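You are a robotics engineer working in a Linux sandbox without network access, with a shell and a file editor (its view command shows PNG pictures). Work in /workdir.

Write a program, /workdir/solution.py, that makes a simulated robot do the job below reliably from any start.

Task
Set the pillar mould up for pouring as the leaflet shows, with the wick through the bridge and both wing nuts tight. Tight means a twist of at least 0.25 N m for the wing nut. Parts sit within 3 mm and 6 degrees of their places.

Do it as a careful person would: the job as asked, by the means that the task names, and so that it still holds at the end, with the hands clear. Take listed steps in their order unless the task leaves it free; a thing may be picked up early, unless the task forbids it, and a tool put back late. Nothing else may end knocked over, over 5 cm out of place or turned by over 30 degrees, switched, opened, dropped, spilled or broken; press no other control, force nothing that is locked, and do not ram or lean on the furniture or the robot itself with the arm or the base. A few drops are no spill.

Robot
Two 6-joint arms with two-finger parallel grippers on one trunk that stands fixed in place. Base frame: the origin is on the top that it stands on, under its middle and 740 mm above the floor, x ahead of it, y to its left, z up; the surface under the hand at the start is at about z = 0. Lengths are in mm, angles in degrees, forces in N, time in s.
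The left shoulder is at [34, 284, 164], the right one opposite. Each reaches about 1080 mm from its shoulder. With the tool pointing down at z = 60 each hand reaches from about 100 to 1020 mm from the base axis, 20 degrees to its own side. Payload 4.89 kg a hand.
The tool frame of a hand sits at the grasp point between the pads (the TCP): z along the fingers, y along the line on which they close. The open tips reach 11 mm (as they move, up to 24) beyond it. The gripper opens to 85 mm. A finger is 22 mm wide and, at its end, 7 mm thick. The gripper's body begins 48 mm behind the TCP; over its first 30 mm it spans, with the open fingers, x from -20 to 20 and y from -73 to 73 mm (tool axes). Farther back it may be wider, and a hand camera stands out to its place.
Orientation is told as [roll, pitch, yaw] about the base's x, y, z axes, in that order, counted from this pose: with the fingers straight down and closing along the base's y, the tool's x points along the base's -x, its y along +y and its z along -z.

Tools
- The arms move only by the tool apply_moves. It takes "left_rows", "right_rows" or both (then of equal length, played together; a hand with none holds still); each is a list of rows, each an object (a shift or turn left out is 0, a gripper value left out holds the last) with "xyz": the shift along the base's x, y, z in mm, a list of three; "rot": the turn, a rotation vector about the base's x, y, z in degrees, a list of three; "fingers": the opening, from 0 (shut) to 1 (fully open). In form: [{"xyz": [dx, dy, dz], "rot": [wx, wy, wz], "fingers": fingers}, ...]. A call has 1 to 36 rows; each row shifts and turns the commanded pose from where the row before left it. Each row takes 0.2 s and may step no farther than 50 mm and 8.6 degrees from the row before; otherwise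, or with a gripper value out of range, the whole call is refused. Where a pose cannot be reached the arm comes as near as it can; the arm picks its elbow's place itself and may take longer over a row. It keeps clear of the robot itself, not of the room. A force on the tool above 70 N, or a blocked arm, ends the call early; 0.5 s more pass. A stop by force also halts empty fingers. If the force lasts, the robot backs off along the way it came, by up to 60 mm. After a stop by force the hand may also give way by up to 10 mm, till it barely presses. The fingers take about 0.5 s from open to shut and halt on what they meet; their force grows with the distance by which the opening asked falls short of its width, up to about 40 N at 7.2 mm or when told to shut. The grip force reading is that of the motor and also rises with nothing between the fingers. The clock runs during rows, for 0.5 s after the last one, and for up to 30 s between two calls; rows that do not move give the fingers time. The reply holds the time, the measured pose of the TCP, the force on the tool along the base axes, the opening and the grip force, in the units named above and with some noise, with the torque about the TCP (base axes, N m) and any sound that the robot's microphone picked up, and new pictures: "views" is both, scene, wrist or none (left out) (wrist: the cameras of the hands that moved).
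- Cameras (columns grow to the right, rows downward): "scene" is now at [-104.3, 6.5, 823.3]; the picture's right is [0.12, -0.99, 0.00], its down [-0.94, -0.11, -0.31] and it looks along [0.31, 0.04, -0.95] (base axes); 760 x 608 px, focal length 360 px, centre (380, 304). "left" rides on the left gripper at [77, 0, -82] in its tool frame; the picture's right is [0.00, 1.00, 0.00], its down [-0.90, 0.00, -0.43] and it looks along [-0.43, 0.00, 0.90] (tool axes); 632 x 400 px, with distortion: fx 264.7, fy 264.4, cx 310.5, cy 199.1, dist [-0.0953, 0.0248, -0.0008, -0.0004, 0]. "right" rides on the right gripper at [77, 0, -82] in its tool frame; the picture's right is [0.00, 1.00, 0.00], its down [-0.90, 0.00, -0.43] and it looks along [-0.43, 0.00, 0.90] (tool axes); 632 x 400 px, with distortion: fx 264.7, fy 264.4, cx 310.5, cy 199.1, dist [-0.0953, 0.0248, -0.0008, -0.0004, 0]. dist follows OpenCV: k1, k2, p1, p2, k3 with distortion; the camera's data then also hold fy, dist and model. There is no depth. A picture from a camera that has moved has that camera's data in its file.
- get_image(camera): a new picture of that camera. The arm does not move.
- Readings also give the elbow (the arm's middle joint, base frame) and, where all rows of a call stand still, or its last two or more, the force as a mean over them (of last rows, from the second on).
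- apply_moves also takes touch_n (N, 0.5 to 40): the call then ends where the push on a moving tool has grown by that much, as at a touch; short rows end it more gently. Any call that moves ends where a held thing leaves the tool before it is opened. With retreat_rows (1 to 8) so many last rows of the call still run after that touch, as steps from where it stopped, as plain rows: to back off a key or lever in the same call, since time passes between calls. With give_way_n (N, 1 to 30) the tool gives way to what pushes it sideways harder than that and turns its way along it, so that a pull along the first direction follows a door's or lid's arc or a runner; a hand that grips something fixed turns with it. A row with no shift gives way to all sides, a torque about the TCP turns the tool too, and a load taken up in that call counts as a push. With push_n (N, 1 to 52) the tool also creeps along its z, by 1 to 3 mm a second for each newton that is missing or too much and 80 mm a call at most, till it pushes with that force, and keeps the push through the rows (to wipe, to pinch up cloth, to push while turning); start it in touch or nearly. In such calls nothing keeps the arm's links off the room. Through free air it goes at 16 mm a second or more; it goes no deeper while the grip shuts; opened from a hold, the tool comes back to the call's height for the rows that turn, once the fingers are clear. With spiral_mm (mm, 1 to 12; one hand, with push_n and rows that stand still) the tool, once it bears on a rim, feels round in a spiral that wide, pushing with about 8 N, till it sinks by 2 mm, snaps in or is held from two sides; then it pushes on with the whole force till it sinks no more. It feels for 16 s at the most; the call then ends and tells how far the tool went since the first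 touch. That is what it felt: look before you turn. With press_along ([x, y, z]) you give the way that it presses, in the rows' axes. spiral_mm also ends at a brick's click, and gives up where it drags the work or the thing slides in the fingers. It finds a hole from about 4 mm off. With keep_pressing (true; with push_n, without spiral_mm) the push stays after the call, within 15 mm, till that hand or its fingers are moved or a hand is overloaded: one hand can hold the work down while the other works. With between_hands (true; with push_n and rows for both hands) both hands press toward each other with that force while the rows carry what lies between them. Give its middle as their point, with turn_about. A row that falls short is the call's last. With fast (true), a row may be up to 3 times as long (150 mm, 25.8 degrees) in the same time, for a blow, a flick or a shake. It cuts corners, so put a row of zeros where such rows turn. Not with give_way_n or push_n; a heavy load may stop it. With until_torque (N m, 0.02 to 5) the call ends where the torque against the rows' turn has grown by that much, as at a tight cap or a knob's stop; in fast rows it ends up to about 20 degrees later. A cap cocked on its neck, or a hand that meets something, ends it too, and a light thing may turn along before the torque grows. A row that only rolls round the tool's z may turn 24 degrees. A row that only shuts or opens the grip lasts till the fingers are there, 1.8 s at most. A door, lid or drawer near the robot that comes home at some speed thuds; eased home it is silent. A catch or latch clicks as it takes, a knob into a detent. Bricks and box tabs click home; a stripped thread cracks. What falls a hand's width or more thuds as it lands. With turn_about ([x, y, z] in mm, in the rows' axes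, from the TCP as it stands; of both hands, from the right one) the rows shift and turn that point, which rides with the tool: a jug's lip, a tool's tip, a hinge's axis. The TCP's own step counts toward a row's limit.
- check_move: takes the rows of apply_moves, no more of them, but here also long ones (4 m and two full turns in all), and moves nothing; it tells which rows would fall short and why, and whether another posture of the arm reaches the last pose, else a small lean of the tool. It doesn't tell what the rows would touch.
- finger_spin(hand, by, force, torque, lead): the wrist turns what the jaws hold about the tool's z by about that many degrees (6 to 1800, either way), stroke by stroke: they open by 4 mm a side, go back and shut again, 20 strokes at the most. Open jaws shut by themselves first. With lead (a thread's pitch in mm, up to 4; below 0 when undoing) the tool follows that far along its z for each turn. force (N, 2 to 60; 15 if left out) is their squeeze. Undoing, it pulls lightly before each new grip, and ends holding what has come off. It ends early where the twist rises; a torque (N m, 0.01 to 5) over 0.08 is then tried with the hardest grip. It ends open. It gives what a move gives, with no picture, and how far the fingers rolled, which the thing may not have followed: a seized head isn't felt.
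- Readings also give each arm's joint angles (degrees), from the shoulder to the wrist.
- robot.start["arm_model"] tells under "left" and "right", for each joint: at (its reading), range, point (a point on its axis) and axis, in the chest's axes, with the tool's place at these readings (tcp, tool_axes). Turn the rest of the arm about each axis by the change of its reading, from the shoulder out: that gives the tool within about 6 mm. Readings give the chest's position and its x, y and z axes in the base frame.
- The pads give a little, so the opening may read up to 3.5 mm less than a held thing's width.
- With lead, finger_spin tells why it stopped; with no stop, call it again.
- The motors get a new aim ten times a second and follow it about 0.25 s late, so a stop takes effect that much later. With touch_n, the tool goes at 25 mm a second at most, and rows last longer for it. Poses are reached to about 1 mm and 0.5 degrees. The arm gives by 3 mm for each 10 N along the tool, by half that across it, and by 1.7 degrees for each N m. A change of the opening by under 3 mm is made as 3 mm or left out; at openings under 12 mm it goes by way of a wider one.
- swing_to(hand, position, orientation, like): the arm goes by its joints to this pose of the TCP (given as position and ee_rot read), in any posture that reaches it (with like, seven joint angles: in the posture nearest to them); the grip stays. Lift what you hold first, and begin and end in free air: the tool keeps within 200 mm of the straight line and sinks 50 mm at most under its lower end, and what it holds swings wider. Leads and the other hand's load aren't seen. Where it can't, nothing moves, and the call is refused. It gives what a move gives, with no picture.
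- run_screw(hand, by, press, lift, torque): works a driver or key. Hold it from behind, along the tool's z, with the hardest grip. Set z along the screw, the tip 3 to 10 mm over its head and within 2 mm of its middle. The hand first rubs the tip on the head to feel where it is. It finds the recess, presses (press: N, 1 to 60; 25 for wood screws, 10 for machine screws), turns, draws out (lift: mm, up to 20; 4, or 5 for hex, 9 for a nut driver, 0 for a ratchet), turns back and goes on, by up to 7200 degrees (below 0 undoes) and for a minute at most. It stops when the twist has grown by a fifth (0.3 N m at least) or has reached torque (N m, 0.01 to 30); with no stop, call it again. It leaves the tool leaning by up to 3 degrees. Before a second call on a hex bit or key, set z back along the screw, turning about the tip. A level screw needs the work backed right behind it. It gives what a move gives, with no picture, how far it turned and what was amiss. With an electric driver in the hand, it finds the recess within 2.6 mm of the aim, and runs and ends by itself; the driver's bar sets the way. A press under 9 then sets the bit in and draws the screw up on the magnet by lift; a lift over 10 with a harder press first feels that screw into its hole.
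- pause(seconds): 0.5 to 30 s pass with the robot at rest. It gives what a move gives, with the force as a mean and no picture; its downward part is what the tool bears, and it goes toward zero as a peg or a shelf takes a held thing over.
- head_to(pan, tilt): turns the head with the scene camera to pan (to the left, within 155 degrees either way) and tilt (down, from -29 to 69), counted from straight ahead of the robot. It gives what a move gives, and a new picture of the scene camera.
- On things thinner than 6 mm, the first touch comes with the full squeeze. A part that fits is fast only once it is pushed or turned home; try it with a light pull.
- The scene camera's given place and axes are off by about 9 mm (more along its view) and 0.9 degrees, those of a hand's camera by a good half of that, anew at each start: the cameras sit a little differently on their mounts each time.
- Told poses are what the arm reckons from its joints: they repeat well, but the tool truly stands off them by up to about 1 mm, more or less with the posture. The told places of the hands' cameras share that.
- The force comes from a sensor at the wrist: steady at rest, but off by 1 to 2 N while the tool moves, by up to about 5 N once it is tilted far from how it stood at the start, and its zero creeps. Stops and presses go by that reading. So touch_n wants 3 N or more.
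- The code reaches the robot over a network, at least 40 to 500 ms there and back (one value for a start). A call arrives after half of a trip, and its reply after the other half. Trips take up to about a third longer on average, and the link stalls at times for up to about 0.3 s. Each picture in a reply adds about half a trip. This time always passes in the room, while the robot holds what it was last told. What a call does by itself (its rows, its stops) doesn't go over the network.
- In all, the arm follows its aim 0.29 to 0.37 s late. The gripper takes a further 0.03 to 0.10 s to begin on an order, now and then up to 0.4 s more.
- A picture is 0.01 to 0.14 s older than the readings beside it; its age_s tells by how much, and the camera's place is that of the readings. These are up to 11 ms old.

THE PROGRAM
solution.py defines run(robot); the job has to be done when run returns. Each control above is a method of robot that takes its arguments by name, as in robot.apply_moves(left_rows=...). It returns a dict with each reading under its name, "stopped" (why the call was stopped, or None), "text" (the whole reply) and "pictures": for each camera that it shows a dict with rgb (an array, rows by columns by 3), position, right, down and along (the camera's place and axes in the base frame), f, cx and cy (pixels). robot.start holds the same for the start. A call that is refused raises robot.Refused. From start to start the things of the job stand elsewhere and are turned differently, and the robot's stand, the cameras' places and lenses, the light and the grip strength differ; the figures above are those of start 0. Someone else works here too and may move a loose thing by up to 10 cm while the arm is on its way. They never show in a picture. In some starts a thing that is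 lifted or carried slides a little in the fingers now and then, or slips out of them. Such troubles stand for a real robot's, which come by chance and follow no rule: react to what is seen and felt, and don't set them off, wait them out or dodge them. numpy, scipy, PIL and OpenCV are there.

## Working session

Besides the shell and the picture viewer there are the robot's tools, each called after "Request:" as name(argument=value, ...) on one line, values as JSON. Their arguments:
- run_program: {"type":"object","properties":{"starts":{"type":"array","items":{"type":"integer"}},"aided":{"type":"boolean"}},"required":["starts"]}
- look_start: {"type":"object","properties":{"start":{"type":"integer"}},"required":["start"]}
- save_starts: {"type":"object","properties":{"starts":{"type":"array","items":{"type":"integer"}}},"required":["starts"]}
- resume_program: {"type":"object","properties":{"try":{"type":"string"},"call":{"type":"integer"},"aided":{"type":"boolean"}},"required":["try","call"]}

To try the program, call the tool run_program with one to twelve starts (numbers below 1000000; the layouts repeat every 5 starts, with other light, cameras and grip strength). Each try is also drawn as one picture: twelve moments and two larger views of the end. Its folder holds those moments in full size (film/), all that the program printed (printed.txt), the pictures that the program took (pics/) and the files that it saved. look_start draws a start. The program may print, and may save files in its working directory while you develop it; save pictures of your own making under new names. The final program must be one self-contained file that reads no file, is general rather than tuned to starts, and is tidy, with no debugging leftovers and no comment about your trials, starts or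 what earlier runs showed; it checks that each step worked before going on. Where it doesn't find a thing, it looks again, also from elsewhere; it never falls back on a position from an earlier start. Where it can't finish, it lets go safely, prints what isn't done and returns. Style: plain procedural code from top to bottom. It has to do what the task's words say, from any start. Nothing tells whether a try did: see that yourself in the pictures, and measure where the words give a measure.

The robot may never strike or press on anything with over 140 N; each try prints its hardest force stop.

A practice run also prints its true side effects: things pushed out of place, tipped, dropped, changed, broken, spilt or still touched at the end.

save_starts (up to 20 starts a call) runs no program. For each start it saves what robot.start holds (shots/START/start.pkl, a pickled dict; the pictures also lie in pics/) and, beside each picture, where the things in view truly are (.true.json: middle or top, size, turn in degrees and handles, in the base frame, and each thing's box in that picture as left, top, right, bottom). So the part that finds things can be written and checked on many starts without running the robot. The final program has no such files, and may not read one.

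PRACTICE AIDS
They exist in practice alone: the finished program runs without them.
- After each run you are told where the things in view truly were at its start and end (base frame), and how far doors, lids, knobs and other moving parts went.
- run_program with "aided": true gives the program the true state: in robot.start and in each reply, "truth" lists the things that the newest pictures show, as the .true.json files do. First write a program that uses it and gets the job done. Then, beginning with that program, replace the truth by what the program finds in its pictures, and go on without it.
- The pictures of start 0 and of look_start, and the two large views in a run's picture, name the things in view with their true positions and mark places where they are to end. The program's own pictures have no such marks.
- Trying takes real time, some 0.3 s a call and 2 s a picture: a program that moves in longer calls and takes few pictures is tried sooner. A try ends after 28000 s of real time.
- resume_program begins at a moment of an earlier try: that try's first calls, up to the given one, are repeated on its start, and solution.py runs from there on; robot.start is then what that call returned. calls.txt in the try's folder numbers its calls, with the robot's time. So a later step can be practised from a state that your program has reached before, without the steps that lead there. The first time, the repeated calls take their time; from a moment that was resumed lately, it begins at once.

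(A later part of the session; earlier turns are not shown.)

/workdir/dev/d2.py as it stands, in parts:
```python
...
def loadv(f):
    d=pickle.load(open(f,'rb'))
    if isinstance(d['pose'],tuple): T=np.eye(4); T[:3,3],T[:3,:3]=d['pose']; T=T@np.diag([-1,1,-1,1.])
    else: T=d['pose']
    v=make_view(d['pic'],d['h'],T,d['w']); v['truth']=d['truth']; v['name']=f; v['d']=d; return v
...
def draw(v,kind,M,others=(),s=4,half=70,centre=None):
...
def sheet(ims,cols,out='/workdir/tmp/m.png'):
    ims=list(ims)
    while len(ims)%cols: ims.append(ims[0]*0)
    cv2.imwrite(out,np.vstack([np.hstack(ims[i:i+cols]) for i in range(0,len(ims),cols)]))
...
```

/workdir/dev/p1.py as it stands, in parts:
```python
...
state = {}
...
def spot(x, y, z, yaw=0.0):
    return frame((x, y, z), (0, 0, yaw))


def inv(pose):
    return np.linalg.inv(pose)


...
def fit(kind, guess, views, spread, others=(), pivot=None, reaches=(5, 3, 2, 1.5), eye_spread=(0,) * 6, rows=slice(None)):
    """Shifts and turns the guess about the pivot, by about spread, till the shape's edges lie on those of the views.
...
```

View /workdir/runs/020_start5/film.png

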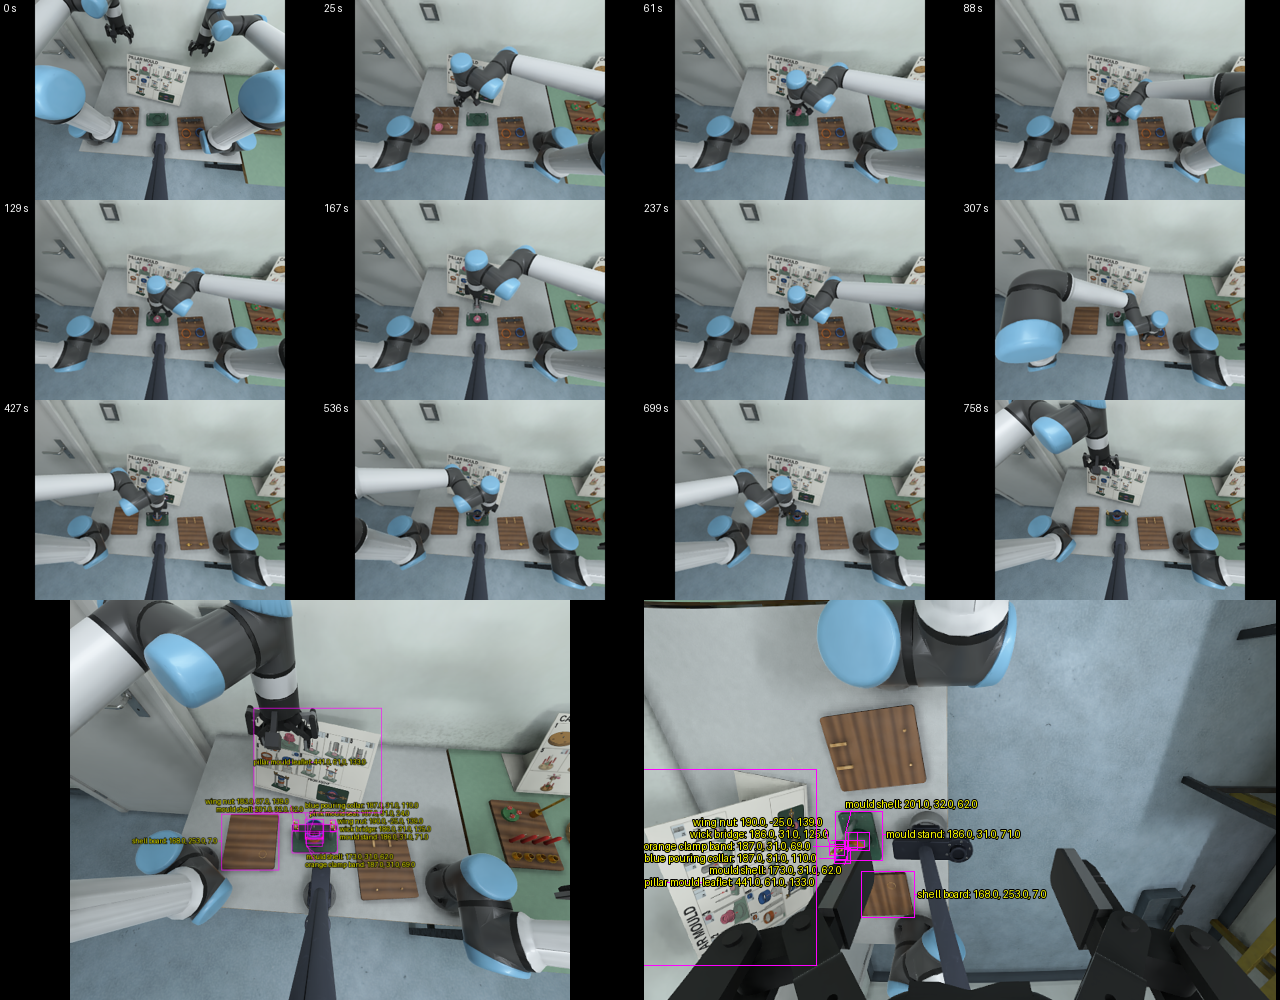

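```bash
cd /workdir; sed -n '/===== bridge/,$p' runs/020_start5/log.txt | grep -v "fit find" | cut -c1-150 | head -130; cd dev; cat >> d2.py <<'E'
def load(f):
    v=loadv(glob.glob(f)[0]); state.update({k:x for k,x in v['d']['state'].items() if x is not None}); return v
E
cat > t10.py <<'E'
from d2 import *
ims=[]
for n in ('009','010'):
    v=load(f'/workdir/runs/020_start5/{n}_*.pkl')
    for sy,sp in ((1,(2,1,0,0,0,0)),(0.94,(2,1,0,0,0,0)),(0.94,(4,1,4,0,6,0))):
        A,q=fit('seal',v['pose']@spot(0,0,-36.5)@np.diag([1,sy,1,1]),[v],sp,pivot=v['pose'],reaches=(10,6,3,2,1.5)); print(n,sy,q,(inv(v['pose'])@A)[:3,3],state['dbg'])
        ims.append(draw(v,'seal',A,s=5,half=60))
sheet(ims,3)
E
python t10.py
```

```text
===== bridge
LOOK 058_bridge_survey t 387.1 [ 149.7 -230.7  289.7] yaw -90 w 85.1
   PLAN bridge yaw -83 lean [0. 0. 0.] gap 66
LOOK 059_bridge_pick t 394.4 [ 226.4 -222.6  175.2] yaw -83 w 40.0
LOOK 060_bridge_pick t 397.8 [ 193.9 -202.1   80.8] yaw -83 w 39.6
   fit pick bridge q 0.72 [ 194.1 -201.7   20. ] moved [ 0. -0.  0.] [0.  0.  0.1] err [1.1 1.3 0. ] yaw -0 tilt 0
   fit pick bridge q 0.50 [ 194.4 -202.8   12. ] moved [1.2 0.1 0. ] [ 0.   0.  -0.1] err [ 1.4  0.2 -8. ] yaw -0 tilt 0
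   fit pick bridge q 0.17 [ 193.1 -202.4    0. ] moved [ 0.6 -1.1  0. ] [ 0.   0.  -0.9] err [  0.1   0.6 -20. ] yaw -1 tilt 0
   fit refit bridge q 0.87 [ 194.1 -201.8   20. ] moved [ 0.1 -0.   0. ] [0. 0. 0.] err [1.1 1.2 0. ] yaw -0 tilt 0
LOOK 061_bridge_pick t 402.0 [ 194.3 -201.7   46.2] yaw -83 w 39.6
   fit refit bridge q 0.73 [ 194.  -201.8   20. ] moved [-0.  -0.1  0. ] [ 0.  0. -0.] err [1.  1.2 0. ] yaw -0 tilt 0
   grip 3 ok [ 194.4 -201.6   45.8] yaw -83 F [ 0.  -0.1 -0.5] Tz 0.01 w 18.0 
LOOK 062_bridge_put t 414.0 [188.2  31.6 180.5] yaw -84 w 18.0
   fit follow_held bridge q 0.65 [188.5  31.8 154.7] moved [-0.3  0.4 -0. ] [-0.  0.  0.] err [0.5 0.8 0.7] yaw -0 tilt 0
   fit follow_held bridge q 0.70 [188.6  30.4 153. ] moved [ 1.1  0.3 -1.7] [-0.  -0.5 -0. ] err [ 0.6 -0.6 -1. ] yaw -0 tilt 0
   HELD bridge [ -0.3   0.4 -25.8] [0.1 0.3 0.2] true [  0.4  -0.2 -26.5] yaw 0 tilt 0
   fit follow_stand stand q 0.83 [188.5  31.    0. ] moved [-0.   0.2  0. ] [0.  0.  0.2] err [0.5 1.  0. ] yaw 1 tilt 0
LOOK 063_bridge_put t 415.7 [188.5  30.6 173.7] yaw -85 w 18.0
   fit follow_held bridge q 0.63 [188.5  30.8 147.9] moved [-0.1 -0.2  0. ] [-0.  0.  0.] err [ 0.5  0.8 -0.1] yaw 0 tilt 0
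   fit follow_held bridge q 0.64 [188.6  29.3 146.1] moved [ 1.4 -0.3 -1.8] [-0.  -0.6  0. ] err [ 0.6 -0.7 -1.9] yaw 0 tilt 0
   HELD bridge [ -0.4   0.1 -25.8] [0.1 0.3 0.2] true [  0.4  -0.5 -25.7] yaw -0 tilt 0
   fit follow_stand stand q 0.79 [188.4  30.7   0. ] moved [ 0.3 -0.1  0. ] [0.  0.  0.1] err [0.4 0.7 0. ] yaw 1 tilt 0
   sink 30 stopped in row 29 (left hand): the force on the tool changed by as muc [188.4  30.4 147.1] yaw -84 F [-0.8  0.4  0.5] Tz -0.01 w 18.0 
   grip 3 ok [188.4  30.3 147.1] yaw -84 F [-0.6  0.3  0.5] Tz 0.01 w 40.0 
LOOK 064_bridge_seated t 431.8 [188.2  30.6 200.4] yaw -84 w 40.0
   fit follow_stand stand q 0.88 [188.3  30.7   0. ] moved [ 0. -0.  0.] [ 0.   0.  -0.2] err [0.3 0.7 0. ] yaw 1 tilt 0
   fit seated bridge q 0.82 [188.5  29.8 120.2] moved [ 1.   0.1 -0.8] [0.  0.  0.3] err [ 0.5 -0.2 -0.8] yaw -0 tilt 0
===== nut
LOOK 065_nut_survey t 435.3 [ 150.6 -230.   289.5] yaw -90 w 85.1
   PLAN nut yaw -83 lean [0. 0. 0.] gap 45
LOOK 066_nut_pick t 440.0 [  65.2 -202.3  175.2] yaw -84 w 36.1
LOOK 067_nut_pick t 442.6 [  32.3 -181.1   73.5] yaw -83 w 36.1
   fit pick nut q 0.61 [  32.3 -180.8   12. ] moved [-0.1 -0.2  0. ] [0.  0.  0.4] err [0.3 1.2 0. ] yaw -0 tilt 0
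   fit pick nut q 0.19 [  32.1 -180.5    0. ] moved [-0.4 -0.3  0. ] [0.  0.  0.6] err [  0.1   1.5 -12. ] yaw 0 tilt 0
   fit refit nut q 0.70 [  32.2 -180.8   12. ] moved [-0.1 -0.1  0. ] [0. 0. 0.] err [0.2 1.2 0. ] yaw -0 tilt 0
LOOK 068_nut_pick t 446.8 [  32.2 -180.7   38.2] yaw -83 w 36.1
   fit refit nut q 0.68 [  32.3 -180.6   12. ] moved [-0.1  0.1  0. ] [0.  0.  0.5] err [0.3 1.4 0. ] yaw 0 tilt 0
   grip 3 ok [  32.2 -180.4   38.2] yaw -83 F [-0.4  0.   0.9] Tz 0.02 w 16.1 
LOOK 069_nut_put t 461.6 [193.8 -24.7 180.9] yaw 63 w 16.1
   fit follow_held nut q 0.52 [194.4 -23.4 154.7] moved [ 1.2  0.2 -0. ] [0.  0.  0.4] err [ 0.4  0.6 -0.3] yaw 1 tilt 0
   fit follow_held nut q 0.51 [194.8 -22.4 153.6] moved [ 2.3  0.3 -1.1] [-0.  -1.9 -0.4] err [ 0.8  1.6 -1.4] yaw 0 tilt 0
   HELD nut [  1.4   0.2 -26.2] [0.4 0.  0.5] true [  0.7   0.3 -25.9] yaw -1 tilt 0
   fit follow_stand stand q 0.86 [188.3  31.4   0. ] moved [-0.7  0.   0. ] [0. 0. 0.] err [0.3 1.4 0. ] yaw 1 tilt 0
LOOK 070_nut_put t 463.2 [192.9 -25.8 174.6] yaw 63 w 16.1
   fit follow_held nut q 0.55 [193.5 -24.6 148.4] moved [-0.1 -0.1  0. ] [0.  0.  0.1] err [ 0.5  0.4 -0.6] yaw 1 tilt 0
   fit follow_held nut q 0.55 [193.9 -23.5 147.2] moved [ 1.   0.1 -1.2] [-0.  -1.8 -1. ] err [ 0.9  1.5 -1.8] yaw 0 tilt 0
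   HELD nut [  1.3   0.2 -26.2] [0.4 0.  0.5] true [  0.8   0.4 -25.6] yaw -1 tilt 0
   fit follow_stand stand q 0.82 [188.2  31.3   0. ] moved [ 0.  -0.1  0. ] [0. 0. 0.] err [0.2 1.3 0. ] yaw 1 tilt 0
   sink 16 stopped in row 13 (left hand): the force on the tool changed by as muc [193.2 -26.2 162.5] yaw 63 F [-0.6 -1.   0.3] Tz 0.03 w 16.1 
   grip 3 ok [193.2 -26.2 162.4] yaw 63 F [-0.3  0.1  0.8] Tz 0.03 w 46.0 
   tighten 14 ok [193.  -26.2 161.9] yaw -117 F [-0.7 -6.4  1.1] Tz 0.05 w 16.1 
   tighten 9 ok [193.9 -24.  160.6] yaw 63 F [-0.2  0.   0.3] Tz 0.01 w 46.0 
   tighten 14 ok [192.9 -26.1 161.9] yaw -117 F [-2.8 -6.9  1.8] Tz 0.06 w 16.1 
   tighten 9 ok [193.9 -24.9 160.2] yaw 64 F [-0.4  0.4  0.3] Tz 0.02 w 46.0 
   tighten 14 ok [193.5 -24.7 161.5] yaw -118 F [ 1.1 -2.8  2.3] Tz 0.06 w 14.7 
   tighten 9 ok [193.2 -24.4 160.3] yaw 64 F [-0.4 -0.1 -0.1] Tz 0.00 w 46.0 
   tighten 14 ok [193.2 -26.8 160.9] yaw -117 F [ -1.9 -10.2   0.9] Tz 0.03 w 14.7 
   tighten 9 ok [193.7 -24.1 160. ] yaw 64 F [-0.6 -0.3  0.1] Tz 0.01 w 46.0 
   tighten 14 ok [193.2 -26.9 159.9] yaw -117 F [-2.9 -9.9  3.3] Tz 0.04 w 14.7 
   tighten 9 ok [193.7 -24.2 158.4] yaw 63 F [-0.4  0.4  0.3] Tz 0.03 w 46.0 
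   tighten 14 ok [193.1 -26.9 159.4] yaw -117 F [-1.6 -9.8  1.3] Tz 0.04 w 14.7 
   tighten 9 ok [193.6 -24.7 157.8] yaw 63 F [0.  0.2 1.1] Tz 0.01 w 46.0 
   tighten 14 ok [192.9 -26.6 158.8] yaw -117 F [ -2.3 -10.4   0.7] Tz 0.06 w 14.7 
   tighten 9 ok [193.7 -24.3 158. ] yaw 63 F [ 0.1 -0.4  0.4] Tz -0.01 w 46.0 
   tighten 14 ok [193.1 -27.6 157.6] yaw -117 F [-1.  -9.7  0.6] Tz 0.06 w 14.7 
   tighten 9 ok [193.3 -24.6 156.5] yaw 63 F [ 0.  -0.1  0.2] Tz 0.03 w 46.0 
   tighten 14 ok [193.2 -26.9 157.7] yaw -117 F [-1.5 -9.8  1.1] Tz 0.04 w 14.7 
   tighten 9 ok [193.8 -24.2 156.8] yaw 63 F [-0.2 -0.1 -0.2] Tz 0.01 w 46.0 
   tighten 14 ok [192.5 -26.9 157.9] yaw -117 F [ -2.  -10.3   1.3] Tz 0.06 w 14.7 
   tighten 9 ok [193.5 -24.  156.6] yaw 63 F [0.6 0.2 0.3] Tz 0.02 w 46.0 
   tighten 14 ok [192.9 -27.3 157.7] yaw -117 F [-1.9 -9.9  0.7] Tz 0.04 w 14.7 
   tighten 9 ok [194.  -24.7 156.7] yaw 63 F [-0.6  0.1 -0.4] Tz 0.02 w 46.0 
   tighten 14 ok [193.  -27.2 158.6] yaw -117 F [-1.8 -9.6  0.4] Tz 0.06 w 14.7 
   tighten 9 ok [192.9 -24.8 157.1] yaw 63 F [-0.3 -0.1  0.2] Tz 0.01 w 46.0 
   tighten 14 stopped in row 6 (left hand): the torque grew by the amount asked; the [193.8 -25.4 157.2] yaw 29 F [-0.5  0.2  0.4] Tz -0.18 w 15.6 
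   tighten 2 ok [193.9 -25.5 157.2] yaw 25 F [0.3 0.2 0.1] Tz 0.00 w 15.2 
   tighten 2 ok [194.  -25.8 157.2] yaw 21 F [ 0.2 -0.6  0.1] Tz 0.07 w 14.7 
   tighten 2 ok [193.9 -25.9 157.2] yaw 17 F [-0.3 -0.5  0.4] Tz 0.33 w 15.2 
   tighten 4 ok [193.8 -25.9 157.2] yaw 17 F [-1.4  2.6 10.6] Tz 0.21 w 15.2 
   tighten 2 ok [193.8 -26.  157.1] yaw 13 F [-1.8 -1.2  9.4] Tz 0.43 w 15.2 
   tighten 2 ok [193.8 -26.2 157. ] yaw 10 F [-2.5 -1.  10. ] Tz 0.48 w 15.6 
   tighten 2 ok [193.6 -26.2 156.9] yaw 6 F [-2.4 -1.1  9.7] Tz 0.55 w 16.1 
   tighten 2 ok [193.4 -26.3 156.8] yaw 2 F [-5.4 -0.9 10.6] Tz 0.60 w 16.5 
   tighten 2 ok [193.1 -26.3 156.8] yaw -2 F [-5.8 -1.5  6.8] Tz 0.64 w 16.7 
   tighten 2 ok [193.1 -26.3 156.7] yaw -6 F [-5.1 -2.2  7.3] Tz 0.73 w 17.2 
   tighten 3 ok [192.7 -26.8 156.6] yaw -1 F [-3.1 -4.1  0. ] Tz 0.26 w 15.2 
   grip 3 ok [192.8 -26.8 156.5] yaw -1 F [0.  0.5 0. ] Tz 0.03 w 46.4 
LOOK 071_nut_seated t 596.1 [194.2 -25.5 199.5] yaw -1 w 46.4
   fit follow_stand stand q 0.74 [187.   29.1   0. ] moved [ 2.1 -1.4  0. ] [ 0.   0.  -1.7] err [0.  1.1 0. ] yaw -0 tilt 0
   fit seated nut q 0.27 [190.7 -26.6 129.1] moved [-0.   0.2  0.1] [ 0.   0.  -1.1] err [-0.3  0.4  0.1] yaw -28 tilt 0
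===== nut
LOOK 072_nut_survey t 600.7 [ 148.9 -229.4  290.2] yaw -90 w 85.1
   PLAN nut yaw -83 lean [0. 0. 0.] gap 102
LOOK 073_nut_pick t 605.4 [  71.5 -285.2  174.5] yaw -83 w 36.1
LOOK 074_nut_pick t 608.0 [  42.  -260.3   73.8] yaw -84 w 36.1
   fit pick nut q 0.64 [  42. -260.   12.] moved [-0.1  0.1  0. ] [0.  0.  0.5] err [1. 1. 0.] yaw -0 tilt 0
   fit pick nut q 0.30 [  41.4 -262.8    0. ] moved [ 2.6 -0.9  0. ] [ 0.   0.  -2.2] err [  0.4  -1.8 -12. ] yaw -3 tilt 0
   fit refit nut q 0.70 [  42.1 -259.9   12. ] moved [-0.1  0.   0. ] [0.  0.  0.2] err [1.1 1.1 0. ] yaw 0 tilt 0
LOOK 075_nut_pick t 612.2 [  42.1 -259.4   38.5] yaw -83 w 36.1
   fit refit nut q 0.66 [  41.8 -260.3   12. ] moved [ 0.3 -0.3  0. ] [0.  0.  0.7] err [0.8 0.7 0. ] yaw 1 tilt 0
   grip 3 ok [  41.8 -260.2   38.2] yaw -82 F [-0.8  0.1  0.1] Tz 0.01 w 16.1 
LOOK 076_nut_put t 626.9 [182.7  85.6 181.3] yaw 63 w 16.1
   fit follow_held nut q 0.45 [183.   86.  155.1] moved [ 0.6 -0.1  0. ] [ 0.  0. -1.] err [ 1.  -0.   0.1] yaw -0 tilt 1
   fit follow_held nut q 0.44 [183.5  87.  154.1] moved [ 1.8 -0.1 -1. ] [ 0.  -2.7 -0.8] err [ 1.5  1.  -0.9] yaw 0 tilt 1
   HELD nut [  0.5  -0.1 -26.2] [-0.3  0.3 -1.2] true [  0.1   0.8 -26.3] yaw -1 tilt 1
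   fit follow_stand stand q 0.92 [187.4  29.3   0. ] moved [-0.2  0.4  0. ] [0.  0.  0.1] err [0.4 1.3 0. ] yaw -0 tilt 0
LOOK 077_nut_put t 628.4 [182.8  84.6 173.8] yaw 64 w 16.1
   fit follow_held nut q 0.49 [183.2  85.8 147.6] moved [0.6 0.2 0. ] [-0.  -0.   0.5] err [ 0.2  0.8 -0.4] yaw 1 tilt 1
   fit follow_held nut q 0.51 [183.6  86.8 147.1] moved [ 1.6  0.2 -0.6] [ 0.1 -4.5  0.6] err [ 0.6  1.8 -0.9] yaw 1 tilt 1
   HELD nut [  1.    0.1 -26.2] [-0.3  0.3 -0.7] true [  0.3  -0.1 -25.8] yaw -1 tilt 1
   fit follow_stand stand q 0.92 [187.2  29.6   0. ] moved [-0.4 -0.2  0. ] [ 0.  0. -0.] err [0.2 1.6 0. ] yaw -0 tilt 0
   sink 15 stopped in row 13 (left hand): the force on the tool changed by as muc [183.2  84.1 162.9] yaw 64 F [-0.7  0.   1.1] Tz 0.02 w 16.1 
   grip 3 ok [183.2  84.1 162.9] yaw 64 F [-0.7  0.1  0.8] Tz 0.03 w 46.0 
   tighten 14 ok [182.6  84.5 162.1] yaw -117 F [-3.9 -2.6  5.7] Tz 0.06 w 16.1 
   tighten 9 ok [183.1  85.8 160.2] yaw 63 F [-0.3  0.  -0.2] Tz 0.01 w 46.0 
   tighten 14 ok [182.8  84.8 161.6] yaw -117 F [-4.1  1.5  3.2] Tz 0.06 w 16.1 
   tighten 9 ok [183.7  85.2 160.6] yaw 63 F [-0.6  0.2  0.2] Tz 0.01 w 46.0 
   tighten 14 ok [182.8  84.5 160.8] yaw -117 F [-0.5 -2.9  1.4] Tz 0.06 w 16.1 
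   tighten 9 ok [183.5  85.8 160.1] yaw 63 F [0.  0.5 0. ] Tz 0.02 w 46.0 
   tighten 14 ok [182.6  84.7 160.7] yaw -117 F [-0.2 -2.7  2.8] Tz 0.02 w 16.1 
   tighten 9 ok [183.5  85.6 159.4] yaw 63 F [ 0.  -0.3  0.3] Tz 0.03 w 46.0 
   tighten 14 ok [182.6  84.6 159.9] yaw -117 F [-1.   0.4  3.8] Tz 0.07 w 16.1 
   tighten 9 ok [182.7  85.  158.9] yaw 63 F [-0.2 -0.1 -0.1] Tz 0.02 w 46.0 
   tighten 14 ok [182.7  84.6 158.5] yaw -117 F [-4.8 -3.7  0.3] Tz 0.07 w 16.1 
   tighten 9 ok [183.6  85.9 158.1] yaw 63 F [0.2 0.4 0.2] Tz 0.02 w 46.0 
   tighten 14 ok [183.3  85.8 158.6] yaw -117 F [-1.3  4.1  3.9] Tz 0.05 w 16.1 
   tighten 9 ok [183.4  85.1 157.5] yaw 63 F [-0.5  0.1  0.2] Tz 0.01 w 46.0 
   tighten 14 ok [182.8  85.6 158.1] yaw -117 F [-4.   0.4  3.5] Tz 0.06 w 16.1 
   tighten 9 ok [183.9  85.5 156.7] yaw 63 F [-0.4  0.2  0.8] Tz 0.02 w 46.0 
   tighten 14 ok [182.6  86.  157.3] yaw -117 F [-1.3  4.6  4. ] Tz 0.03 w 16.1 
009 1 0.8057501650859763 [ -0.3   0.1 -36.5] (np.float64(0.8532110091743119), np.float64(0.8918419674340553), 109)
009 0.94 0.4933963314223371 [ -0.27   0.93 -36.5 ] (np.float64(0.5229357798165137), np.float64(0.8902154279743882), 109)
009 0.94 0.5834547277878663 [ -4.99  -0.05 -31.68] (np.float64(0.6181818181818182), np.float64(0.8908034114346801), 110)
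010 1 0.34930125944510493 [  0.48   0.86 -36.5 ] (np.float64(0.37209302325581395), np.float64(0.8812461830177055), 86)
010 0.94 0.5040973658328808 [  0.59   0.27 -36.5 ] (np.float64(0.5333333333333333), np.float64(0.893370073498767), 90)
010 0.94 0.9248257107797275 [ -0.41   0.26 -38.46] (np.float64(0.9454545454545454), np.float64(0.956838147500246), 55)
```

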